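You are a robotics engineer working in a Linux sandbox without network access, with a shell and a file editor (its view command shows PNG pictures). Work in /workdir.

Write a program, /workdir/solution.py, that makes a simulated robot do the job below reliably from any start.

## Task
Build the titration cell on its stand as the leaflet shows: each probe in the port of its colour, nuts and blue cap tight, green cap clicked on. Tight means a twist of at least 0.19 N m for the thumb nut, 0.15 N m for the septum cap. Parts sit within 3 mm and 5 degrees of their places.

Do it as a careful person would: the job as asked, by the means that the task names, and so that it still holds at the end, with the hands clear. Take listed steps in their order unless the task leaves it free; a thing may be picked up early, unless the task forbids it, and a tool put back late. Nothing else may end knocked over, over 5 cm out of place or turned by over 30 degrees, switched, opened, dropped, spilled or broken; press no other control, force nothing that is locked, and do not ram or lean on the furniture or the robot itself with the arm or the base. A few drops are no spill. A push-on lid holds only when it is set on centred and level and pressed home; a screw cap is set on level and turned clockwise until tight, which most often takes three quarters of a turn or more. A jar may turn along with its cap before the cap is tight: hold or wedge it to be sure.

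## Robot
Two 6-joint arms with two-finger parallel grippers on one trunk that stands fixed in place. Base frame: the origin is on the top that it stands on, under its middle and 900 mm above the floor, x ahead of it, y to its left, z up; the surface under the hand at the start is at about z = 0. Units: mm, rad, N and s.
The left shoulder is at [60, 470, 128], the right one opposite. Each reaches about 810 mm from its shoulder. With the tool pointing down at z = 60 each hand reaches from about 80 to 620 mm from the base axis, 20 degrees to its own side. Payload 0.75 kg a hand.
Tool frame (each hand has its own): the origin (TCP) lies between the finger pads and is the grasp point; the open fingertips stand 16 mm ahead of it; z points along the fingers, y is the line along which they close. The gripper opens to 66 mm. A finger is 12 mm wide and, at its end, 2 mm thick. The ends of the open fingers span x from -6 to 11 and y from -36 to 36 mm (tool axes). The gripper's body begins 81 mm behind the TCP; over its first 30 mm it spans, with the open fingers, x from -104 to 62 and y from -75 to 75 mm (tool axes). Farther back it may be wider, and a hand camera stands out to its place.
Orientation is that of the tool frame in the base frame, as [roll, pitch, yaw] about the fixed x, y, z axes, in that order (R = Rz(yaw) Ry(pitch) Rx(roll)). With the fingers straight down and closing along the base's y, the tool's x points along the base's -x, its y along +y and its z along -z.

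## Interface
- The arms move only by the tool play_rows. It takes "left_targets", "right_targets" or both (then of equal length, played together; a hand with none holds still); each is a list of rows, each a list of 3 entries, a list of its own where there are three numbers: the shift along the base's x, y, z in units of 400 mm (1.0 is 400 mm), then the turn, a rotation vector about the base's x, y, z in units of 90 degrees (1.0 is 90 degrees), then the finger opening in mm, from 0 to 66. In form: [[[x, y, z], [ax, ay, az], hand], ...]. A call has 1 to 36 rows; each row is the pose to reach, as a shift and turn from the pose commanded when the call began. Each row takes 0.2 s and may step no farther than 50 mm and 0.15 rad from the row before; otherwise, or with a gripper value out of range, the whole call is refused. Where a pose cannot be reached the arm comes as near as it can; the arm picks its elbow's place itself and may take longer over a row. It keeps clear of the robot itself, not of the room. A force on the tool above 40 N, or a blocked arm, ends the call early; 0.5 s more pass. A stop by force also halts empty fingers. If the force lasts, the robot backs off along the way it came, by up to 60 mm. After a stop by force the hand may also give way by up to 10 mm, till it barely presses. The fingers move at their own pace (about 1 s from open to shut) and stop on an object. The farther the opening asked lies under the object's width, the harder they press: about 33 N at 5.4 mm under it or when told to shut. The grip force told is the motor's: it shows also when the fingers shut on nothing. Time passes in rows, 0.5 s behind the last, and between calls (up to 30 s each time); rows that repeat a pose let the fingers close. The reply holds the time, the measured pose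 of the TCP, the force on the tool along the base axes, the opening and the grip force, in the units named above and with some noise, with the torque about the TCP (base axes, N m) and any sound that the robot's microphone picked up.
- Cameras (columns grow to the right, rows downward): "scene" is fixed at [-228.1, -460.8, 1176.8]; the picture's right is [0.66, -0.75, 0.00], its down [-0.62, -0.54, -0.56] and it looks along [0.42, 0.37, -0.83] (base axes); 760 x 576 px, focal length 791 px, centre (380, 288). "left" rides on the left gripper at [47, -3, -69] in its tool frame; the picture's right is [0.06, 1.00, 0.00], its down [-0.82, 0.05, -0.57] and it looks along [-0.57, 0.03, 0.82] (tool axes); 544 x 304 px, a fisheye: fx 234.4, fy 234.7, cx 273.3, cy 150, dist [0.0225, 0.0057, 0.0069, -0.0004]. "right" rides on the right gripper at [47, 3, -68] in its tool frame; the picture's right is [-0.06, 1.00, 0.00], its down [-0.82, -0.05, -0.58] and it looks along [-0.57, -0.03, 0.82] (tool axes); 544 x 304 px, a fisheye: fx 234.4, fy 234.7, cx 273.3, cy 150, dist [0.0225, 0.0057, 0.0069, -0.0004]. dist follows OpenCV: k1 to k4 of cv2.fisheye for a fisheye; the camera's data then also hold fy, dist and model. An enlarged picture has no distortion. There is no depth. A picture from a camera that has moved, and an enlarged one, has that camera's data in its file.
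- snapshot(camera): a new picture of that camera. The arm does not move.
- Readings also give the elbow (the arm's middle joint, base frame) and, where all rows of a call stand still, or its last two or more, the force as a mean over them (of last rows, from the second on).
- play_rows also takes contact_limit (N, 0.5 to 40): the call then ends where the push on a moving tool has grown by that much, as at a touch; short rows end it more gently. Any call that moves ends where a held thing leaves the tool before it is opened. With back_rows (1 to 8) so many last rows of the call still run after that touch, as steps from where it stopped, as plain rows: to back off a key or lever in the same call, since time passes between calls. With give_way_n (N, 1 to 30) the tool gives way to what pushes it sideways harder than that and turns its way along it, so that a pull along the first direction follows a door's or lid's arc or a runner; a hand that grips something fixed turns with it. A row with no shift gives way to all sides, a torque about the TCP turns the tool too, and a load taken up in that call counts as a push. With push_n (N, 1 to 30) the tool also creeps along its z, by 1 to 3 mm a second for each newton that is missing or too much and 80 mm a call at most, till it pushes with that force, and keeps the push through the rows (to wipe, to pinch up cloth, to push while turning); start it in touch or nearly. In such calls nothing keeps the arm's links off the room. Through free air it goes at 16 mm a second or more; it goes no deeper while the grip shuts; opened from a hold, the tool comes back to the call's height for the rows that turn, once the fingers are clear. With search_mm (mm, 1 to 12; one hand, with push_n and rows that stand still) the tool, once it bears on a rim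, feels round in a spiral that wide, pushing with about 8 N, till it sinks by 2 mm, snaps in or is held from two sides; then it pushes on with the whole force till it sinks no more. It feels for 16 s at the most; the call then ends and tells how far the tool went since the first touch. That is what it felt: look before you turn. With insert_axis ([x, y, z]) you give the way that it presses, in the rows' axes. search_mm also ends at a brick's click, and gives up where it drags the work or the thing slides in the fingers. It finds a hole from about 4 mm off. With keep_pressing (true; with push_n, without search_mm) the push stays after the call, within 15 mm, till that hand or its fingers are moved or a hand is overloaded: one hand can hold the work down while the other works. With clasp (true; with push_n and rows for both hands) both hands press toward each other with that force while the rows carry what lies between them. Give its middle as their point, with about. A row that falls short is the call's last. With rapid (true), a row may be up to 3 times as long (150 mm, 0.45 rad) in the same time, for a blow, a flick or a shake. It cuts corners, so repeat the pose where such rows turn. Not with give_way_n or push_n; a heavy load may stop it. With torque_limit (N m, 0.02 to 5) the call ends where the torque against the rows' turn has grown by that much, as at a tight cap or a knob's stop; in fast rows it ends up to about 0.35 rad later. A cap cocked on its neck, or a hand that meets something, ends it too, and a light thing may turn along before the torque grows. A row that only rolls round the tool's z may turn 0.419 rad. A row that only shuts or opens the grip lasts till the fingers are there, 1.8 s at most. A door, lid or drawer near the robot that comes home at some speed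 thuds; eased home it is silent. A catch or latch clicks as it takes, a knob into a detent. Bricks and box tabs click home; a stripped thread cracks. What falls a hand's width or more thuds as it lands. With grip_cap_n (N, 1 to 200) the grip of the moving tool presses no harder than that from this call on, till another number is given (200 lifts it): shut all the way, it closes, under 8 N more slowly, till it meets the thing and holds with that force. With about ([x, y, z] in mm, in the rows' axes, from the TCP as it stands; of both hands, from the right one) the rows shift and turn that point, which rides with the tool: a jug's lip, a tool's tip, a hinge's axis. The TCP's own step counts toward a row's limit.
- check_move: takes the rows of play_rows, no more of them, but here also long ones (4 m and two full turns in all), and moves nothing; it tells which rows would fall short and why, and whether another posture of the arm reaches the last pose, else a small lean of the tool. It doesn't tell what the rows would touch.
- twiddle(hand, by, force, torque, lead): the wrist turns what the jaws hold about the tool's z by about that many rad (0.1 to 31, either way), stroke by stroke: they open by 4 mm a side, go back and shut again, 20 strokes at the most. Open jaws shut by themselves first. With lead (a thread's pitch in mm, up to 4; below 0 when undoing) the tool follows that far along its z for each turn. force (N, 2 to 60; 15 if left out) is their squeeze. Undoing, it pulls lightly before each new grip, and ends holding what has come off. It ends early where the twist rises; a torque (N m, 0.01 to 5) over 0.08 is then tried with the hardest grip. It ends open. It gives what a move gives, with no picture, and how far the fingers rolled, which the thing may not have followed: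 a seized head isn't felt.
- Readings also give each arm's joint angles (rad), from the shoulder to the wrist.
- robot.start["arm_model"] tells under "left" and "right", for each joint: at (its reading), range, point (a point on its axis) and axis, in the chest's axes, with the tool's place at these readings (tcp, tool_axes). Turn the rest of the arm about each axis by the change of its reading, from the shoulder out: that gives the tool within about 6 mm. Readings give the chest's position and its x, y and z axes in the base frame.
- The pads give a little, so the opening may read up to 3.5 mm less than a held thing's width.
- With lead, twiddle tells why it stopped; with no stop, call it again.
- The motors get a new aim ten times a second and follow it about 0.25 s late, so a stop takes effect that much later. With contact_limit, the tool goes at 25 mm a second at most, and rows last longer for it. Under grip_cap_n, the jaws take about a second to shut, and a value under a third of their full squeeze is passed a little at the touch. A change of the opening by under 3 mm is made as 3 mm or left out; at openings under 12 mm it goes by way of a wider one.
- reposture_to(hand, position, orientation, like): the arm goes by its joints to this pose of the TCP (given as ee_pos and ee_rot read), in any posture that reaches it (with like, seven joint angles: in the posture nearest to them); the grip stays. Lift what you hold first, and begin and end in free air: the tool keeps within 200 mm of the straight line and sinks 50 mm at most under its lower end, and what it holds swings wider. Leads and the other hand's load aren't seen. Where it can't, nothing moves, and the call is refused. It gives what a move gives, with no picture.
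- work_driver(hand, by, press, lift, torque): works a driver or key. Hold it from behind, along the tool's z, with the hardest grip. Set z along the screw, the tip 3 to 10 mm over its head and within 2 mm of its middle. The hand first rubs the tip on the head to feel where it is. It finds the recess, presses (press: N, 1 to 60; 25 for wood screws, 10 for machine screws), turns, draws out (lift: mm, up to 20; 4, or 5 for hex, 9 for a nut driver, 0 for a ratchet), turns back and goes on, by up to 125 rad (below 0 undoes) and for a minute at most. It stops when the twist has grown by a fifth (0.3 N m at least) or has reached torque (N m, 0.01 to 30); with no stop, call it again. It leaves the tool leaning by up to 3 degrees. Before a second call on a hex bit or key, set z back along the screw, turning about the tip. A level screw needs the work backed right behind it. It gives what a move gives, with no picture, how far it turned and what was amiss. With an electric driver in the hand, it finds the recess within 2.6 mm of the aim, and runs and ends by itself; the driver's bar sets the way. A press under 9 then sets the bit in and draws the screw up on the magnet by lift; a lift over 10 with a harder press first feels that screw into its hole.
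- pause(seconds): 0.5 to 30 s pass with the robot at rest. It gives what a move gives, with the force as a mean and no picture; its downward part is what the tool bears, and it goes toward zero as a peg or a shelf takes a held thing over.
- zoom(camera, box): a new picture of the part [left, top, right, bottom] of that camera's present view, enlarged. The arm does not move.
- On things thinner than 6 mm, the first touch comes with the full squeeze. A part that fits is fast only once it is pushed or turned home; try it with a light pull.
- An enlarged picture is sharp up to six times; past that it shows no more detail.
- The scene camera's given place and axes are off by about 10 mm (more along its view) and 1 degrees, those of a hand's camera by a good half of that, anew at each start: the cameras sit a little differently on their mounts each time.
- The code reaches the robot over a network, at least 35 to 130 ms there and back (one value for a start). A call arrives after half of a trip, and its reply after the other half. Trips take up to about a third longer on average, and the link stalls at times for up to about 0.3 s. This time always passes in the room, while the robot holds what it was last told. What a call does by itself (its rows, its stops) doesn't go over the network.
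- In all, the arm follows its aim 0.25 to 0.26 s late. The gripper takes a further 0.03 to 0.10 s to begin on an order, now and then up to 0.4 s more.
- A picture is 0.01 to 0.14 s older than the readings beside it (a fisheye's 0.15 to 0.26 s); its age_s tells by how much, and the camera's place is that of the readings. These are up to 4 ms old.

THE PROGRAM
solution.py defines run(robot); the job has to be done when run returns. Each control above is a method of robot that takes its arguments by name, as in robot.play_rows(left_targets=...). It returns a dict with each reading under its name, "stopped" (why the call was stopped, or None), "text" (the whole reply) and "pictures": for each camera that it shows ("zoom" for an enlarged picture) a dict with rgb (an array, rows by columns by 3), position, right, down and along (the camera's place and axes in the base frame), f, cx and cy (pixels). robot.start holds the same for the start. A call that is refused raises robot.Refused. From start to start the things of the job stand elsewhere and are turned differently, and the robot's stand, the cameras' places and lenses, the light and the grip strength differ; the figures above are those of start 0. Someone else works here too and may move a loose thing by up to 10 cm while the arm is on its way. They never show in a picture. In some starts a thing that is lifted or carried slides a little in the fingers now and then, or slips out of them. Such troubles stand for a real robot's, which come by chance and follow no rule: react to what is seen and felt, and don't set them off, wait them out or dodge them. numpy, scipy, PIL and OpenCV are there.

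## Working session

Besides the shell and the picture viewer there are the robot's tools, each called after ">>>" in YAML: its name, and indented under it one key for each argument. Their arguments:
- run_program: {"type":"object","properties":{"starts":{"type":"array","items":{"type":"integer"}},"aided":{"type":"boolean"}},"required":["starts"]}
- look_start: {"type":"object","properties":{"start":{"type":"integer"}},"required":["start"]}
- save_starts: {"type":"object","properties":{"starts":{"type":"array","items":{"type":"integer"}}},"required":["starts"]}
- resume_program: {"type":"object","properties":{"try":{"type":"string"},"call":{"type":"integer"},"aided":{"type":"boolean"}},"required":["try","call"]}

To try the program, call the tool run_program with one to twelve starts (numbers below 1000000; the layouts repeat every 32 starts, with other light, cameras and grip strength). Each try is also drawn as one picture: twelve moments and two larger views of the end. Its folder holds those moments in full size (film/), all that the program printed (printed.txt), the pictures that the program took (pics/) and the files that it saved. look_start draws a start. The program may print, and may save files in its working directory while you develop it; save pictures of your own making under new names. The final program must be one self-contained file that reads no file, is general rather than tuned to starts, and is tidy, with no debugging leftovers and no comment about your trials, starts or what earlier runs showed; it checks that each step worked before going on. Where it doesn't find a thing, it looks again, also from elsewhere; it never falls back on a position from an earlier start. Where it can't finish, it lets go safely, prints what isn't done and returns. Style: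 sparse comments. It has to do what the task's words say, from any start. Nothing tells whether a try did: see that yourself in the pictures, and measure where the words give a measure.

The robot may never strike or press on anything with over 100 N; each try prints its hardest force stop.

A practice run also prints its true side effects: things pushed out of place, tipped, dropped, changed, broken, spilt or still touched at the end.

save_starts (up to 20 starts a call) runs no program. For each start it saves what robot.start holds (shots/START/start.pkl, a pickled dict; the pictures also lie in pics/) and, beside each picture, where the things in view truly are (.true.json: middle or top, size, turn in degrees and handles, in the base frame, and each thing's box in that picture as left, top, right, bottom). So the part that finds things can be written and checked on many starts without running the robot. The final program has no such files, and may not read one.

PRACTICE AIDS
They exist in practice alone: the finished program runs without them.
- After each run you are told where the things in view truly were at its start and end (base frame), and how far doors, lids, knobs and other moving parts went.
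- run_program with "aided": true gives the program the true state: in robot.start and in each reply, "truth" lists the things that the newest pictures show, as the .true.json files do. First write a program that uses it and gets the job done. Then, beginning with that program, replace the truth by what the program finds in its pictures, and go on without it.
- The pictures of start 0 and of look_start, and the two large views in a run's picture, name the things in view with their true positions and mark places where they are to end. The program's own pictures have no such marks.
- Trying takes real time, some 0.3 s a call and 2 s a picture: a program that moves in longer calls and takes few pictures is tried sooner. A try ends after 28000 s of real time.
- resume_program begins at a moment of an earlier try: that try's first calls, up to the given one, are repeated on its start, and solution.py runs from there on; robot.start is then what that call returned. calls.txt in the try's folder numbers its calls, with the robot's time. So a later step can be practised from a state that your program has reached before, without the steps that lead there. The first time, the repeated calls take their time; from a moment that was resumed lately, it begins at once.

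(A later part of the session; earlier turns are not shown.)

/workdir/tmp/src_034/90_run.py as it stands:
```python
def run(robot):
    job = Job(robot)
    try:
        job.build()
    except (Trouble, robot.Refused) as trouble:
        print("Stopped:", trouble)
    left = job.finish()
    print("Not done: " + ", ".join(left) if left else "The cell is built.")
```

```bash
cd /workdir; cat src/35_world.py
```

```text
class Limb:
    """An arm's true pose: its readings, the offsets and sag of its joints, and what these leave over."""
    DOUBT = np.r_[np.array([1.3, 1.3, 1.3, 2, 2, 2]) * DEG, 0, .002, .004, .01, .01, 0]
    SLOP = spread(.25, .25, 1.2, 1.2)

    def __init__(self, belief, side):
        self.side, self.errors, self.width = side, np.zeros(12), 66.0
        belief.enrol(self, 12)
        belief.blend(self.index, np.zeros((12, Belief.SIZE)), self.DOUBT)
        self.read(np.zeros(6))
        self.tool = Frame(belief, self, sigma=self.SLOP)
        self.mount = Frame(belief, self.tool)
        self.last_look = None

    def read(self, q):
        self.q, self.load = q, gravity_load(chain(self.side, q))
        self.nudge(0)

    def nudge(self, change):
        self.errors = self.errors + change
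        self.angles = self.q + self.errors[:6] + self.errors[6:] * self.load
        self.frames = chain(self.side, self.angles)
        self.T = self.frames[-1]

    def jacobian(self):
        J, twists = GROUND.jacobian(), joint_twists(self.frames)
        J[:, self.index] = np.hstack([twists, twists * self.load])
        return J

    def as_read(self, angles):
        return angles - self.errors[:6] - self.errors[6:] * gravity_load(chain(self.side, angles))

    def allows(self, angles, spare=SPARE):
        if angles is None:
            return False
        q = (angles - self.errors[:6]) * (SIDES[self.side], 1, 1, 1, 1, 1)
        return (q > LOWEST + spare).all() and (q < HIGHEST - spare).all()

    def age(self):
        """What a picture told of the leftover error fades as the arm moves away."""
        if self.last_look is not None:
            moved = pose_miss(self.last_look, self.T)
            keep = np.exp(-(norm(moved[3:]) + 200 * norm(moved[:3]) + 1) / 600)
            self.tool.local = exp(log(self.tool.local) * keep)
            self.tool.loosen(self.SLOP * np.sqrt(1 - keep ** 2), keep)
        self.last_look = self.T

    def bodies(self):
        return [(UPPER_ARM, self.frames[1]), (FOREARM, self.frames[2]), (HAND, self.tool.T)]


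class Thing(Frame):
    def __init__(self, belief, kind):
        super().__init__(belief)
        self.kind, self.shape = kind, SHAPES[kind]
        self.known, self.snapped, self.credit = False, False, 0
        self.origin, self.haunts = None, {}
        self.votes = np.zeros(TELLTALES[kind][0]) if kind in TELLTALES else np.array([np.inf, 0])

    @property
    def certainty(self):
        """How much more speaks for its believed turn than for one that looks alike."""
        return self.votes[0] - self.votes[1:].max()

    @property
    def fitted(self):
        return isinstance(self.parent, Thing) and self.parent.kind != "rack"

    @property
    def held(self):
        return self.parent is not GROUND and not isinstance(self.parent, Thing)

    @property
    def middle(self):
        return carry(self.T, self.shape.middle)

    @property
    def base(self):
        """The lowest of the things that carry it."""
        return self.parent.base if isinstance(self.parent, Thing) else self

    def unsettle(self):
        """Allows for its having been nudged."""
        lift = .02 if self.parent is GROUND else 1
        self.loosen(spread(4 * lift, 5 * (self.shape.turn > 0), 5, 2.5 * lift))


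LEAFLET_LEAN = 30 * DEG
LEAFLET = Shape([Solid([(x, y, z) for x in (-213, 213)
                        for y, z in ((-4, 0), (150, 267), (157, 265), (195, 0))])])
# How dark the leaflet is printed, in squares of 17 mm.
LEAFLET_PRINT = np.array([list(row) for row in (
    "244544444443311111111110 233444344443322111221111 211243124422244113431232 "
    "111212343224413334314511 135423675225423555324521 256523444335424656424521 "
    "333323234423334455433321 322242114521254224642211 237411231212322253213411 "
    "136411452125732397225511 135311452356654676424521 322231221344455556522311 "
    "321251011521112234542111 113111015940011126874101 115210015851001017984000 "
    "013211025651000017774000 114431112321111123333111 ").split()], np.float32)
TABLE = np.array([(x, y, 0.0) for x in range(60, 900, 160) for y in range(-640, 641, 160)])

# Round stand-ins by which the large things are found before their turn is known.
BLOBS = {kind: Shape([drum(radius, 0, height, .1, colour)]) for kind, radius, height, colour in
         (("stand", 92, 30, BEIGE), ("rack", 130, 4, GREY), ("head", 60, 14, GREY))}
BLOBS["glass"] = glass_shape(GREEN * 7)
LOADED_RACK = Shape(SHAPES["rack"].solids, [SHAPES[kind].edges + np.outer(np.eye(6)[0], slot)
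                                            for kind, slot in SLOTS.items()], 2 * np.pi)
# How much of its outline a thing has to show to be found.
NEEDED = dict.fromkeys(SHAPES, .72) | {"stand": .55, "rack": .62, "head": .65, "glass": .48}
COVERS = {"centring ring": "glass", "glass": "seal ring", "cross": "seal ring", "septum": "blue cap"}


class World:
    """Where everything is, as far as the pictures have shown."""

    def __init__(self):
        self.belief = Belief()
        self.limbs = {side: Limb(self.belief, side) for side in SIDES}
        self.scene, self.camera = Frame(self.belief), Frame(self.belief)
        self.things = [Thing(self.belief, kind) for kind in SHAPES for _ in range(3 if kind == "nut" else 1)]
        self.leaflet, self.leaflet_score = None, 0.0
        self.balance, self.picture, self.source = {}, None, None

    def __getitem__(self, kind):
        return next(thing for thing in self.things if thing.kind == kind)

    def group(self, thing):
        return [other for other in self.things if other is thing or other.rides_on(thing)]

    def declare(self, thing, known):
        for member in self.group(thing):
            member.known, member.credit = known, 1

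    def marker(self, thing):
        """What a thing is best known by: the stand hides under its head."""
        return self["head"] if self["head"].fitted and thing is self["stand"] else thing

    def fixtures(self):
        out = [(MAST, np.eye(4))] + [(FOOT, pose(shoulder(side) * (1, 1, 0))) for side in SIDES]
        return out + ([] if self.leaflet is None else [(LEAFLET, self.leaflet)])

    def take_in(self, source, data):
        """Makes a picture the present one."""
        first = source not in self.balance
        if first:
            self.balance[source] = balance_of(data["rgb"])
        self.picture, self.source = Picture(data, self.balance[source]), source
        stated = self.picture.stated
        if source == "scene":
            if first:
                self.scene.reset(GROUND, stated, np.r_[np.full(3, .7 * DEG), 8, 8, 13])
            self.camera.reset(self.scene, np.eye(4), np.r_[np.full(3, 1e-4), .1, .1, .5])
            return
        limb = self.limbs[source]
        if first:
            limb.stated_mount = inv(chain(source, limb.q)[-1]) @ stated
            limb.mount.reset(limb.tool, limb.stated_mount, np.r_[np.full(3, .4 * DEG), 4.5, 4, 7.5])
        limb.read(follow(source, limb.q, stated @ inv(limb.stated_mount)))
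        limb.age()
        self.camera.reset(limb.mount, np.eye(4), np.r_[np.full(3, 3e-4), .05, .05, .05])

    def blockers(self, thing):
        out = [(shape, T, 8) for shape, T in self.fixtures()]
        for side, limb in self.limbs.items():
            own = side == self.source
            out += [(shape, T, 8) for shape, T in limb.bodies()[:1 if own else 3]]
            out.append((finger_shapes(round(limb.width)), limb.tool.T, .5 if own else 3))
        out += [(other.shape, other.T, -.5 if other.parent is thing or thing.parent is other else 1)
                for other in self.things if other.known and other is not thing
                and (thing.kind, other.kind) != ("cross", "glass")]
        back = inv(self.camera.T)
        return [(shape, back @ T, grow) for shape, T, grow in out]

    def match(self, frame, shape, blockers, doubt=0.0):
        T, J = self.belief.relate(self.camera, frame)
        return Match(self.picture, shape, T, J @ self.belief.P @ J.T + np.diag(np.ones(6) * doubt ** 2), blockers)

    def accept(self, frame, match):
        T, J = self.belief.relate(self.camera, frame)
        offset = log(inv(T) @ match.guess)
        floor = .08 + .25 * T[2, 3] / match.picture.f
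        blur = np.linalg.inv(np.eye(6) + match.info * spread(.15, .1, floor, floor) ** 2)
        pull = (match.info + match.prior) @ match.twist + match.info @ offset
        self.belief.correct(J, blur @ match.info, blur @ pull)

    def see_fingers(self):
        limb = self.limbs[self.source]
        match = self.match(limb.tool, fingertips(limb.width), [])
        if match.score > .78 and match.surprise < 30:
            self.accept(limb.tool, match)
        return match

    def track(self, thing):
        """Looks for a known thing where it is believed to be; a loose one that is missing there loses credit."""
        match = self.match(thing, self.looks(thing), self.blockers(thing))
        vague = np.sqrt(np.diag(match.spread)[3:].sum()) > 15
        needed = NEEDED[thing.kind] - (0 if thing.kind == "glass" else .08 if vague or match.shape.reverse > 0 else .17)
        match.seen = match.score > needed and match.surprise < 30 and match.shown > (.4 if vague else .15)
        match.missed = not match.seen and match.shown > .4
        if match.seen:
            self.accept(thing, match)
            thing.credit = np.clip(thing.credit + (match.shown > .4), 0, 3)
            self.vote(thing)
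        elif match.shown > .7 and match.score < needed - .1 and thing.parent is GROUND and len(self.group(thing)) == 1:
            thing.credit -= 1
        return match

    def vote(self, thing):
        """Weighs the turns in which a thing looks alike, and turns it round if another has more for it."""
        if thing.certainty > 3 or thing.held:
            return
        count, marks = TELLTALES[thing.kind]
        turns = [rot(EZ * 2 * np.pi * k / count) for k in range(count)]
        T, blockers = inv(self.camera.T) @ thing.T, self.blockers(thing)
        doubt = np.diag(spread(.2, 1.5, 2, 1) ** 2)
        matches = [Match(self.picture, marks, T @ turn, doubt, blockers) for turn in turns]
        thing.votes += [(match.score - .3) * match.shown for match in matches]
        best = thing.votes.argmax()
        if best:
            thing.base.reset(GROUND, thing.base.T @ turns[best], spread(.15, 3, 6, .2))
            thing.votes = np.roll(thing.votes, -best)

    def track_all(self):
        """Tracks the things that show most clearly first."""
        known = [thing for thing in self.things if thing.known and self.looks(thing)]
        return {thing: self.track(thing) for thing in sorted(
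            known, key=lambda t: (t.kind in ("stand", "glass", "cross"), -t.shape.radius))}

    def looks(self, thing):
        """The shape by which a thing is tracked in the present picture, or None where it shows too poorly."""
        near, cover = self.source != "scene", COVERS.get(thing.kind)
        if cover and thing.fitted and self[cover].fitted:
            return None
        if thing.kind not in ("glass", "cross") or thing.parent is GROUND and not near:
            return thing.shape
        if not near or thing.held:
            return None
        if thing.kind == "glass":
            return GLASS_FLOOR if thing.fitted and self["cross"].parent is not GROUND else GLASS_RIM
        return CROSS_TOP if thing.fitted else CROSS_NEAR

    def ground_at(self, thing, place):
        """Height at which a thing rests at a place, and the doubt of its pose there."""
        rack, size = self["rack"], thing.shape.width / 2
        if rack.known and thing is not rack:
            outside = (abs(carry(inv(rack.T), place)[:2]) - (125, 110)).max()
            if outside < -size - 10:
                return 4.0, spread(.3, 0, 0, .3)
            if outside < size + 10:
                return 2.0, spread(min(8, 110 / size), 0, 0, 2)
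        return 0.0, spread(.15, 0, 0, .2)

    def scan(self, shape, cells, reach, step):
        """Poses on the table, within reach of the cells, at which the picture looks most like the shape."""
        picture, back, found = self.picture, inv(self.camera.T), []
        side = np.arange(-reach, reach + step / 2, step)
        shifts = np.stack(np.meshgrid(side, side, [0]), -1).reshape(-1, 3)
        for cell in cells:
            middle = cell + EZ * shape.middle[2]
            slides = picture.pixel(carry(back, middle + shifts))
            if not (picture.inside(slides).any() and 60 < carry(back, middle)[2] < picture.f * shape.radius / 6):
                continue
            slides = (slides - picture.pixel(carry(back, middle))).astype(np.float32)
            for yaw in np.arange(0, shape.turn + 1e-3, 2 * step / shape.radius):
                T = back @ pose(cell, EZ * yaw)
                points, normals, colours = shape.outline(inv(T)[:3, 3], 24 + int(shape.radius / 4))
                uv, normals, scale = picture.project(T, points, normals)
                uv = uv.astype(np.float32)[:, None] + slides
                score = picture.support(uv, normals, colours, max(1, .6 * step * np.median(scale)))
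                score = score.mean(0).reshape(len(side), -1)
                peaks = np.flatnonzero((score == cv2.dilate(score, np.ones((7, 7)))) & (score > .2))
                found += [(score.flat[i], cell + shifts[i], yaw) for i in peaks]
        return [entry[1:] for entry in sorted(found, key=lambda entry: -entry[0])[:200]]

    def is_free(self, thing, place):
        """Whether the thing could stand there without being inside another."""
        height = 1.5 if thing.shape.width > 70 else 8
        points = place + np.vstack([circle(.3 * thing.shape.width, height, n=6), height * EZ])
        others = [(t.shape, t.T) for t in self.things if t.known and t is not thing] + self.fixtures()
        return not any(norm(carry(T, shape.middle) - place) < shape.radius + thing.shape.radius
                       and shape.distance(carry(inv(T), points)).min() < 0 for shape, T in others)

    def discover(self, thing, cells=TABLE):
        """Searches the present picture for a thing whose place is not known."""
        marker = self.marker(thing)
        offset = inv(thing.T) @ marker.T
        shape = LOADED_RACK if thing.kind == "rack" else marker.shape
        blockers, back = self.blockers(thing), inv(self.camera.T)
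        step, reach = np.clip(shape.radius / 6, 2.8, 7.5), 80
        probes = shape.surface(8)[thin(len(shape.surface(8)), 30)]

        def best(found, count):
            return list(islice(((place, yaw) for place, yaw in found if self.is_free(marker, place) and in_view(
                self.picture, back @ pose(place, EZ * yaw), probes, blockers).mean() > .4), count))

        blob = BLOBS.get(marker.kind)
        found = self.scan(blob or shape, cells + EZ * offset[2, 3], reach, blob.radius / 5 if blob else step)
        if blob and shape.turn:
            found = self.scan(shape, [place for place, _ in best(found, 3)], blob.radius / 2.5, step)
        matches = []
        for place, yaw in best(found, 6):
            height, doubt = self.ground_at(thing, place)
            T = pose(place + EZ * height, EZ * yaw)
            ray = inv(back @ T)[:3, 3] * .02
            wide = np.diag((doubt + spread(1, 5 * (shape.turn > 0), step * .7, 1)) ** 2)
            wide[3:, 3:] += np.outer(ray, ray)
            match = Match(self.picture, shape, back @ T, wide, blockers)
            if match.score and match.surprise < 40 and (thing.kind not in ("nut", "centring ring") or match.is_black()):
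                matches.append((match.score * min(1, match.shown + (.5 if blob else .3)), match, T, doubt))
        score, match, T, doubt = max(matches, key=lambda entry: entry[0], default=(0,) * 4)
        if score < NEEDED[marker.kind]:
            return False
        thing.reset(GROUND, T @ inv(offset), doubt + spread(0, 15 * (shape.turn > 0), 80, 0))
        self.accept(marker, match)
        if thing.kind == "rack":
            for kind, slot in SLOTS.items():
                if self[kind].parent is GROUND:
                    self[kind].reset(thing, pose(slot), spread(1, 0, 1, .3))
                    self[kind].haunts[thing] = pose(slot)
        self.declare(thing, True)
        if marker.kind in TELLTALES:
            marker.votes[:] = 0
            self.vote(marker)
        return True

    def discover_all(self, credit=0):
        """Searches for the leaflet, and for the things that are unknown or have less than that credit."""
        self.find_leaflet()
        for thing in self.things:
            if thing.parent is GROUND and thing.kind not in SLOTS and not (thing.known and thing.credit >= credit):
                self.discover(thing)

    def is_surveyed(self):
        return self.leaflet is not None and all(t.known and t.credit > 1 and t.certainty > .4 for t in self.things)

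    def recover(self, thing, guesses, doubt):
        """Searches the present picture for a missing thing in some likely poses, each given with its parent."""
        def suppose(guess):
            thing.reset(*guess, doubt)
            return self.match(thing, self.looks(thing) or thing.shape, self.blockers(thing))

        last = thing.parent, thing.local
        found = [(match.score - match.surprise / 300, guess) for guess in guesses for match in [suppose(guess)]
                 if match.score > NEEDED[thing.kind] - .08 and match.shown > .3 and match.surprise < 30]
        if found:
            self.accept(thing, suppose(max(found, key=lambda entry: entry[0])[1]))
            self.declare(thing, True)
        else:
            thing.reset(*last, doubt)
        return bool(found)

    def find_leaflet(self):
        """Slides the leaflet's print over planes that lean as it does. Later pictures count for more."""
        picture, back = self.picture, inv(self.camera.T)
        self.leaflet_score = max(self.leaflet_score - .01, .53)
        rows, columns = LEAFLET_PRINT.shape
        across, up = np.meshgrid(np.arange(-700, 700, 8.67), (rows - np.arange(rows)) * 17.46)
        for yaw, depth in product(np.radians([a + b for a in (-90, 90) for b in range(-24, 25, 3)]),
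                                  range(-900, 900, 8)):
            T = rot(EZ * yaw) @ pose(EY * depth)
            if not 150 < T[0, 3] < 900 or inv(back @ T)[:3, 3] @ (0, -np.cos(LEAFLET_LEAN), .5) < 100:
                continue
            points = np.stack([across, up * np.sin(LEAFLET_LEAN), up * np.cos(LEAFLET_LEAN)], -1)
            uv = picture.pixel(carry(back @ T, points))
            dark = -picture.sample(uv, int(np.clip(np.log2(12 * picture.f / norm((back @ T)[:3, 3])), 0, 4))).sum(-1)
            dark = np.maximum(dark - np.percentile(dark, 30), 0) ** .5
            for half in (0, 1):
                score = cv2.matchTemplate(dark[:, half::2].copy(), LEAFLET_PRINT ** .5, cv2.TM_CCOEFF_NORMED)[0]
                if score.max() > self.leaflet_score:
                    middle = across[0, half::2][score.argmax():][:columns].mean()
                    self.leaflet, self.leaflet_score = T @ pose(EX * middle), score.max()
```

```bash
cd /workdir; cat src/50_job.py src/90_run.py
```

```text
# ---------------------------------------------------------------- looking

Sight = namedtuple("Sight", "seen missed")
WIDE = [100, 0, 444, 150]
TILES = [[x, y, x + 380, y + 288] for x, y in ((90, 30), (330, 130), (60, 200), (290, 288))]
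# Views of the table from a hand: radius, bearing, height, tilt and roll.
OUTLOOKS = [(280, 10, 315, 0, 40), (450, -5, 340, 30, 0), (320, -35, 315, 0, -70),
            (450, -40, 340, 30, 0), (450, -72, 340, 25, 0), (300, -70, 315, 0, 70)]
PARKED = 240, 60, 315


def outlook(side, radius, bearing, z, tilt=0, roll=0):
    return posture(side, radius, bearing * DEG * SIDES[side], z, tilt * DEG, roll * DEG * SIDES[side])


def box_of(thing, T=None, grow=0.0):
    corners = thing.shape.corners
    return carry(thing.T if T is None else T, list(product(*zip(corners.min(0) - grow, corners.max(0) + grow))))


def cells_around(place):
    return np.array([(place[0] + x, place[1] + y, 0) for x in (-45, 45) for y in (-45, 45)])


class Lookout:
    """Takes pictures and moves the arms through free air."""

    def __init__(self, robot):
        self.robot, self.world = robot, World()
        self.arms = {side: Arm(robot, limb) for side, limb in self.world.limbs.items()}
        self.lenses, self.chance = robot.start["pictures"], np.random.default_rng(0)

    def look(self, source, box=None):
        """Takes a picture and tells which known things it shows, or fails to show, in their places."""
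        world = self.world
        if box is None:
            world.take_in(source, self.robot.snapshot(camera=source)["pictures"][source])
        else:
            world.take_in(source, self.robot.zoom(camera=source, box=box)["pictures"]["zoom"])
        if source in self.arms and not self.arms[source].held:
            world.see_fingers()
        matches = world.track_all().items()
        return Sight({thing for thing, match in matches if match.seen},
                     {thing for thing, match in matches if match.missed})

    def look_at(self, source, *points):
        lens, scene = self.lenses[source], source == "scene"
        points = carry(inv((self.world.scene if scene else self.world.limbs[source].mount).T), np.vstack(points))
        angle = np.arccos(unit(points)[:, 2:])
        uv = unit(points[:, :2]) * (np.tan(angle) if scene else angle) * lens["f"] + (lens["cx"], lens["cy"])
        bounds = np.array([(0, 0), (760, 576)] if scene else [(80, 0), (464, 220)])
        half = np.clip(np.ptp(uv, axis=0) / 2 + 8, 50, np.ptp(bounds, axis=0) / 2)
        middle = np.clip((uv.min(0) + uv.max(0)) / 2, bounds[0] + half, bounds[1] - half)
        return self.look(source, [int(v) for v in (*(middle - half), *(middle + half))])

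    def travel(self, arm, goal, opening=None):
        """Goes to a posture, once the other arm is out of the way."""
        for other in self.arms.values():
            if other is not arm:
                self.park(other)
        self.go(arm, goal, opening or arm.opening)

    def go(self, arm, goal, opening):
        arm.withdraw()
        other = next(other.limb for other in self.arms.values() if other is not arm)
        room, load = Room(self.world, arm.side, {arm.held: None}, other.bodies() + [(finger_shapes(66), other.T)]), None
        if arm.held:
            load = with_margin(carry(arm.held.local, arm.held.shape.surface(8)))
        way = room.route(arm.limb.angles, goal, max(opening, arm.limb.width), load)
        arm.opening = opening
        arm.go(*way)

    def park(self, arm):
        goal = outlook(arm.side, *PARKED)
        if joint_travel(arm.limb.angles, goal) > 100:
            self.go(arm, goal, arm.opening)

    def survey(self):
        """Finds all things and, from seeing them with each hand, the errors of the arms."""
        world = self.world
        for side, arm in self.arms.items():
            arm.shift(EZ * (315 - arm.limb.T[2, 3]), step=30)
            arm.go(outlook(side, 280, -20, 315), outlook(side, *PARKED))
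        for box in [None] + TILES:
            self.look("scene", box)
            world.discover_all()
        for side, arm in self.arms.items():
            for view in OUTLOOKS:
                arm.go(outlook(side, *view))
                self.look(side, WIDE)
                world.discover_all()
            arm.go(outlook(side, *PARKED))
        self.look("scene")
        world.discover_all()
        views = self.views(TABLE.mean(0))
        while not world.is_surveyed() and next(views, None):
            world.discover_all(credit=2)

    def check_table(self):
        """Notices things that someone has moved."""
        for thing in self.look("scene").missed:
            if thing.parent is GROUND and thing not in self.look_at("scene", box_of(thing, grow=110)).seen:
                self.world.discover(thing, cells_around(thing.middle))

    def views(self, place):
        """Takes one picture after another, first of the surroundings of a place and then of all."""
        yield self.look_at("scene", place + circle(170, 0, n=8))
        for side in sorted(SIDES, key=lambda side: reach(side, place)):
            arm = self.arms[side]
            goals = [outlook(side, *view + self.chance.uniform(-1, 1, 5) * (20, 4, 15, 6, 50)) for view in OUTLOOKS]
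            for goal in sorted(filter(arm.limb.allows, goals), key=lambda q: norm(chain(side, q)[-1, :3, 3] - place)):
                with suppress(Trouble):
                    self.travel(arm, goal)
                    yield self.look(side, WIDE)
            self.park(arm)
            for box in TILES:
                yield self.look("scene", box)

    def find(self, thing):
        """Searches for a thing that is not where it was."""
        world, doubt = self.world, spread(2, 8 * (thing.shape.turn > 0), 1.5, 3)
        world.declare(thing, False)
        thing.attach(GROUND)
        for _ in self.views(thing.middle):
            if world.recover(thing, thing.haunts.items(), doubt) or thing.kind not in SLOTS and world.discover(thing):
                return
        raise Trouble(f"the {thing.kind} cannot be found")

    def sight(self, arm, thing):
        """Looks at a thing with the hand's camera; it, or what it stands on, may have been moved meanwhile."""
        tips = carry(arm.limb.tool.T, [(0, y * (arm.limb.width / 2 + 14), z) for y in (-1, 1) for z in (TIP, -10)])
        for grow in (8, 25, 40):
            sight = self.look_at(arm.side, box_of(thing, grow=grow), tips)
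            if thing in sight.seen or thing.kind == "glass" and thing.fitted:
                return
            suspect = thing if self.world.marker(thing.base) in sight.seen else thing.base
            suspect.unsettle()
        if thing.parent is GROUND and thing in self.look_at("scene", box_of(thing, grow=60)).seen:
            return
        self.find(suspect)
        raise Trouble(f"the {thing.kind} was not where it had been")

    def locate_stand(self, arm):
        """Measures anew where the stand is, with the scene camera and a hand's."""
        stand = self.world["stand"]
        marker = self.world.marker(stand)
        for _ in range(3):
            sights = [self.look_at(source, box_of(stand, grow=30)) for source in ("scene", arm.side)]
            if any(marker in sight.seen for sight in sights):
                return
            stand.unsettle()
        self.find(stand)


# ---------------------------------------------------------------- handling parts

# How a part may have swivelled between the fingertips.
PIVOTS = [np.eye(4)] + [pose(8 * EZ, axis * angle * DEG) @ pose(-8 * EZ)
                        for axis in (EX, EY) for angle in (-30, -20, -10, 10, 20, 30)]


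class Hands(Lookout):
    def settle(self, arm, part, goal, within, any_yaw=False):
        """Steers part, a pose in the tool frame, till it is sideways within so many mm of the goal."""
        for upward in (1.6, 2, 2.4, 2.8):
            arm.steer(part, goal, any_yaw=any_yaw)
            miss = pose_miss(arm.limb.tool.T @ part, goal)
            if norm(miss[3:5]) < within and abs(miss[5]) < upward:
                return
        if norm(miss[3:]) > 8:
            raise Trouble("the hand does not get to its place")

    def approach(self, arm, thing, plan):
        """Brings the open fingers round a thing."""
        def above():
            room = room_for(self.world, arm.side, thing, thing.parent)
            return room.some_stance([thing.T @ grip], hold.opening, hold.lift).above

        hold, grip = plan.hold, plan.grip
        self.travel(arm, above(), hold.opening)
        self.sight(arm, thing)
        if joint_travel(arm.limb.angles, above()) > 45:
            raise Trouble(f"the {thing.kind} was not where it had been")
        arm.exit = EZ, (thing.T @ grip)[:3, 3] + EZ * hold.lift
        hover = min(thing.shape.height - hold.tips, 24) + 9
        arm.steer(inv(grip), pose(EZ * hover) @ thing.T, any_yaw=False, step=14)
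        self.sight(arm, thing)
        if norm((arm.limb.tool.T - thing.T @ grip)[:2, 3]) > 16:
            raise Trouble(f"the {thing.kind} was not where it had been")
        self.settle(arm, inv(grip), thing.T, 1.0)

    def pick(self, arm, thing, plan):
        self.approach(arm, thing, plan)
        arm.relax()
        if not arm.pinch(plan.hold):
            thing.unsettle()
            raise Trouble(f"the fingers missed the {thing.kind}")
        if thing.parent is GROUND:
            thing.origin = thing.T
        thing.attach(arm.limb.tool)
        if plan.hold.leans[1:]:
            thing.loosen(spread(4, 12 * (thing.shape.turn > 0), 2, 1))
        thing.loosen(spread(2.5, 2, 1, 1) if plan.hold.wall else spread(1, 3 * (thing.shape.turn > 0), .8, .5))
        arm.held, arm.held_width = thing, arm.limb.width

    def watch(self, arm, seat, source):
        """Measures where the held part sits in the fingers and where its seat is."""
        thing, base = arm.held, seat.parent.base
        thing.loosen(spread(.3, .2, .2, .2))
        for grow in (0, 12, 24):
            grow += 20 * (source == "scene")
            sight = self.look_at(source, box_of(thing, grow=grow + 6), box_of(thing, seat.T, grow + 22))
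            astray = base and self.world.marker(base) in sight.missed
            if not astray and (source == "scene" or thing not in sight.missed):
                return
            if astray:
                base.unsettle()
            else:
                guesses = [(thing.parent, pivot @ thing.local) for pivot in PIVOTS]
                self.world.recover(thing, guesses, spread(4, 5 * (thing.shape.turn > 0), 4, 3))
        if astray:
            self.locate_stand(arm)

    def insert(self, arm, seat, hold):
        """Carries the held part to its seat and gets it past the mouth."""
        def goal(height):
            return seat.parent.T @ seat.local(height) @ turn

        def lower(*heights, **more):
            arm.steer(thing.local, *map(goal, heights), any_yaw=any_yaw, **more)

        def entered():
            return not seat.mouth or thing.snapped or seat.offset(thing)[2] < seat.inside

        thing = arm.held
        any_yaw, turns = not (seat.keyed or seat.sunk), seat.turns(inv(thing.local))
        arm.withdraw()
        self.check_table()
        for _ in range(3):
            stance = room_for(self.world, arm.side, thing, seat.parent).some_stance(
                [seat.T @ turn @ inv(thing.local) for turn in turns], hold.width + hold.release, seat.column)
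            turn, before = turns[stance.index], seat.T[:3, 3]
            self.travel(arm, stance.above)
            self.watch(arm, seat, arm.side)
            tilt, aside, _ = seat.offset(thing)
            if norm(seat.T[:3, 3] - before) < 12 and aside < 20 and tilt < 9 * DEG:
                break
        if seat.parent is not GROUND:
            thing.haunts[seat.parent] = seat.local() @ turn
        arm.exit = EZ, arm.limb.tool.T[:3, 3]
        if seat.column > seat.mouth + 50:
            lower(seat.column - 5, 85 if seat.sunk else seat.mouth + 28, step=16)
            self.watch(arm, seat, arm.side)
        for _ in range(3):
            lower(seat.mouth + 9)
            self.watch(arm, seat, "scene")
            self.watch(arm, seat, arm.side)
            self.settle(arm, thing.local, goal(seat.mouth + 3.5), .6, any_yaw)
            with suppress(Stopped):
                lower(max(seat.inside - 3.5, -1), step=4, touch=True)
            if not entered():
                arm.press(arm.limb.angles, seat.push)
            if not (entered() or seat.glass):
                arm.feel_for_hole(8)
            if entered():
                return
            arm.shift(EZ * 10)
            thing.loosen(spread(2, 1 - any_yaw, 1, 1))
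            seat.parent.base.loosen(spread(0, .5, 1, 0))
        raise Trouble(f"the {thing.kind} does not go in")

    def place(self, arm, seat, hold):
        """Sets the held part into its seat, presses it home and lets go of it."""
        thing = arm.held
        if seat.glass or not seat.guides(thing):
            self.insert(arm, seat, hold)
        if seat.offset(thing)[2] > seat.slack + 1:
            with suppress(Stopped):
                arm.shift(-EZ * seat.offset(thing)[2], step=5, touch=True, contact_limit=20)
        start = arm.limb.angles
        if seat.push:
            arm.press(start, seat.push)
        if seat.snaps and not thing.snapped:
            arm.press(start, 32)
        high = max(seat.offset(thing)[2] - 1, 0)
        arm.relax()
        arm.held = None
        thing.attach(seat.parent)
        arm.set_opening(hold.width + hold.release)
        if seat.parent is GROUND:
            thing.reset(GROUND, pose((*thing.T[:2, 3], seat.T[2, 3]), EZ * yaw_of(thing.T)),
                        spread(.5, 8 * (thing.shape.turn > 0), 2.5, .5))
        else:
            thing.reset(seat.parent, pose(seat.local(high / 2)[:3, 3], EZ * yaw_of(thing.local)),
                        spread(min(.8 + high, 4), 3 * (thing.shape.turn > 0), seat.play, 1 + high))
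        if seat.glass:
            seat.glass.loosen(spread(0, 0, 1.2, 0))
        if seat.sunk:
            arm.exit_along_fingers(hold.lift)

    def inspect(self, arm, thing):
        """Looks how a part sits that has been let go. Glass hardly shows, nor does what lies in it."""
        arm.withdraw()
        for _ in range(3):
            sights = [self.look_at(source, box_of(thing, grow=30)) for source in (arm.side, "scene")]
            cocked = thing.kind == "seal ring" and thing in sights[0].missed
            if any(thing in sight.seen for sight in sights) and not cocked or thing.kind in ("glass", "cross"):
                return
            thing.loosen(spread(2, 0, 1.5, 4))
        if all(thing in sight.missed for sight in sights):
            self.find(thing)

    def put_away(self, arm, hold):
        """Sets the held part down in its slot of the rack, or on a free spot of the table."""
        thing = arm.held
        if thing.kind in SLOTS:
            seats = [slot_seat(self.world, thing.kind, thing.haunts[self.world["rack"]])] * 2
        else:
            spots = sorted(free_spots(self.world, thing, []),
                           key=lambda spot: max(reach(arm.side, spot[0]), 450) - 2 * min(spot[1], 70))
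            seats = [Seat(thing.kind, GROUND, T, column=hold.lift, push=0)
                     for T in [thing.origin] + [pose(place) for place, _ in spots[:300:10]]]
        for seat in seats:
            if arm.held:
                with suppress(Trouble):
                    self.place(arm, seat, hold)

    def let_go(self, arm):
        """Lowers the held part onto whatever is below it and opens the fingers."""
        thing = arm.held
        with suppress(Stopped):
            arm.shift(-EZ * thing.T[2, 3], touch=True, contact_limit=20)
        arm.held, arm.exit = None, (EZ, arm.limb.tool.T[:3, 3] + EZ * 80)
        thing.attach(GROUND)
        arm.set_opening(arm.limb.width + 10)

    def transfer(self, thing, seat, plan):
        """Takes a thing to a seat; if that fails, it is put away again."""
        arm = self.arms[plan.side]
        try:
            self.pick(arm, thing, plan)
            self.place(arm, seat, plan.hold)
        except Trouble:
            if arm.held:
                self.put_away(arm, plan.hold)
            raise
        if thing.fitted and not seat.thread:
            self.inspect(arm, thing)

    def turn(self, thing, thread, turns, easy=0.0):
        """Screws a nut or cap down by so many turns or till it is tight. Returns whether it is."""
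        if not thing.fitted:
            raise Trouble(f"the {thing.kind} has come off")
        plan = plan_turn(self.world, thing)
        arm = self.arms[plan.side]
        if arm.exit is None or norm(pose_miss(arm.limb.tool.T, thing.T @ plan.grip)[3:]) > 2.5 \
                or angle_between(arm.limb.tool.T[:3, 2], -thing.T[:3, 2]) > 2 * DEG:
            self.approach(arm, thing, plan)
        try:
            went, tight = arm.screw(plan.hold, thread, turns * 2 * np.pi, easy * 2 * np.pi)
        except Trouble:
            arm.set_opening(plan.hold.opening)
            arm.withdraw()
            raise
        thing.local = thing.local @ pose(-EZ * thread.pitch * went / (2 * np.pi))
        thing.loosen(spread(0, 0, 0, .8))
        thing.base.loosen(spread(0, 3, 2, 0))
        arm.withdraw()
        self.locate_stand(arm)
        return tight

    def pull(self, drag):
        """Draws the stand over the table by one of its rods."""
        def foot():
            return pose(carry(stand.T, drag.rod))

        stand = self.world["stand"]
        shift, plan = plan_pull(self.world, drag.rod, drag.shift) or (None, None)
        if not plan:
            raise Trouble("there is no room to pull the stand")
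        arm, before = self.arms[plan.side], foot()
        stance = Room(self.world, arm.side).some_stance([foot() @ plan.grip], ROD.opening, ROD.lift, slant=True)
        self.travel(arm, stance.above, ROD.opening)
        self.locate_stand(arm)
        if norm(foot() - before) > 12:
            raise Trouble("the stand was not where it had been")
        arm.exit_along_fingers(0)
        arm.steer(np.eye(4), backed(foot() @ plan.grip, 25, True), any_yaw=False)
        self.look_at(arm.side, box_of(stand))
        self.settle(arm, np.eye(4), foot() @ plan.grip, 1.5)
        if not arm.pinch(ROD):
            raise Trouble("the fingers missed the rod")
        start = arm.limb.tool.T[:3, 3]
        with suppress(Stopped):
            arm.haul(pulled(arm.side, foot(), shift) @ plan.grip, (6, 9, 12), 7)
        shift = (arm.limb.tool.T[:3, 3] - start) * (1, 1, 0)
        stand.reset(GROUND, trail(stand.T, drag.rod, shift, 200), spread(.15, 12, 14, .2))
        arm.relax()
        arm.set_opening(ROD.opening)
        arm.exit_along_fingers(ROD.lift)
        arm.withdraw()
        self.locate_stand(arm)

    def slide(self, goal):
        """Slides the rack over the table by its bar."""
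        rack, plan = self.world["rack"], plan_bar(self.world, goal)
        if not plan:
            raise Trouble("there is no room to slide the rack")
        arm = self.arms[plan.side]
        self.approach(arm, rack, plan)
        if not arm.pinch(BAR):
            raise Trouble("the fingers missed the rack")
        held = inv(arm.limb.tool.T) @ rack.T
        with suppress(Stopped):
            arm.haul(goal @ inv(held), (1.5, 3.5), 1.5)
        arm.relax()
        T = arm.limb.tool.T @ held
        rack.reset(GROUND, pose((*T[:2, 3], 0), EZ * yaw_of(T)), spread(.15, 3, 5, .2))
        arm.set_opening(BAR.opening)
        arm.exit = EZ, arm.limb.tool.T[:3, 3] + EZ * BAR.lift
        arm.withdraw()
        self.sight(arm, rack)


# ---------------------------------------------------------------- the job

class Job(Hands):
    def __init__(self, robot):
        super().__init__(robot)
        self.seats = seats(self.world)
        self.todo = list(self.seats)

    def persist(self, step, tries):
        """Repeats a step till it tells that it is done."""
        reason = "a step has failed again and again"
        for _ in range(tries):
            try:
                if step():
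                    return
            except Trouble as trouble:
                reason = trouble
                if any(arm.held for arm in self.arms.values()):
                    break
        raise Trouble(reason)

    def need(self, *things):
        for thing in things:
            if not thing.known:
                self.find(thing)

    def clear_way(self, mover, drag):
        for thing in drag.blocking:
            avoid = [(mover.shape, T) for T in drag.swept]
            move = plan_relay(self.world, thing, drag.swept[0][:3, 3], avoid=avoid)
            if not move:
                raise Trouble(f"the {thing.kind} cannot be cleared out of the {mover.kind}'s way")
            self.transfer(thing, *move)

    def bring_stand(self):
        """Pulls the stand, while it is empty, to where an upright hand can turn its nuts."""
        stand = self.world["stand"]
        self.need(stand, self.world["rack"])
        drag = site_room(self.world, stand.T) < 4 and plan_drag(self.world)
        if drag:
            self.clear_way(stand, drag)
            self.pull(drag)
        return not drag

    def bring_rack(self):
        """Slides the rack to where one hand can take each probe to its port."""
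        rack = self.world["rack"]
        self.need(self.world["stand"], rack)
        drag = plan_slide(self.world, [seat.kind for seat in self.todo if seat.kind in SLOTS])
        if drag:
            self.clear_way(rack, drag)
            rack.origin = rack.T if rack.origin is None else rack.origin
            self.slide(drag.swept[0])
        return not drag

    def rack_in_place(self):
        rack = self.world["rack"]
        return rack.origin is None or norm(pose_miss(rack.T, rack.origin) * (0, 0, 120, 1, 1, 0)) < 22

    def return_rack(self):
        rack = self.world["rack"]
        if not self.rack_in_place():
            self.need(rack)
            self.slide(rack.origin)
        return self.rack_in_place()

    def fit(self, seat):
        """Brings a part to its seat and takes it again, twice at most, if it does not sit right.
        A nut or cap is screwed down, short of tight."""
        def step():
            self.need(seat.parent.base, thing.base, thing)
            if not thing.fitted:
                move = plan_move(self.world, thing, seat, plans)
                if not move:
                    self.check_table()
                    self.find(thing)
                    raise Trouble(f"no arm can bring the {thing.kind} to its place")
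                plans.append(move[1])
                self.transfer(thing, *move)
            elif not seat.has(thing):
                hold = plans[-1].hold
                retakes.append(plans[-1]._replace(hold=replace(hold, spare=hold.release + 1)))
                self.transfer(thing, seat, retakes[-1])
            if seat.thread and seat.has(thing):
                self.turn(thing, seat.thread, seat.thread.turns, seat.thread.turns - .6)
            nearly = thing.fitted and seat.offset(thing)[2] < seat.slack + 2 and not seat.snaps
            return seat.has(thing) or nearly and len(retakes) > 1

        thing = min((t for t in self.world.things if t.kind == seat.kind and not t.fitted),
                    key=lambda t: (not t.known, norm(t.middle - seat.T[:3, 3])))
        plans, retakes = [], []
        self.persist(step, 10)
        return thing

    def fasten(self, last, thread):
        """Tightens all of a kind in turn, once the last is on, so that the head stays level."""
        others = [thing for thing in self.world.things if thing.kind == last.kind and thing is not last]
        if all(thing.fitted for thing in others):
            for thing in [last] + others + [last] * bool(others):
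                self.persist(lambda: self.turn(thing, thread, 2.5), 7)

    def build(self):
        while self.todo:
            waiting = [seat for seat in self.todo if seat.kind in SLOTS]
            seat = self.todo[0]
            if seat is self.seats[0]:
                self.persist(self.bring_stand, 16)
            if seat in waiting:
                self.persist(self.bring_rack, 6)
                seat = plan_order(self.world, waiting)[0]
            thing = self.fit(seat)
            if seat.thread:
                self.fasten(thing, seat.thread)
            self.todo.remove(seat)

    def finish(self):
        """Lets go, puts the rack back, takes the hands away, and returns what is not done."""
        for arm in self.arms.values():
            with suppress(Trouble):
                if arm.held:
                    self.let_go(arm)
        with suppress(Trouble):
            self.persist(self.return_rack, 5)
        for arm in self.arms.values():
            with suppress(Trouble):
                self.park(arm)
        loose = [thing.kind for thing in self.world.things if not thing.fitted]
        left = [seat.kind for seat in self.seats if seat in self.todo or seat.kind in loose]
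        return left + ["putting the rack back"] * (not self.rack_in_place())
def run(robot):
    job = Job(robot)
    try:
        job.survey()
        job.build()
    except (Trouble, robot.Refused) as trouble:
        print("Stopped:", trouble)
    left = job.finish()
    print("Not done: " + ", ".join(left) if left else "The cell is built.")
```

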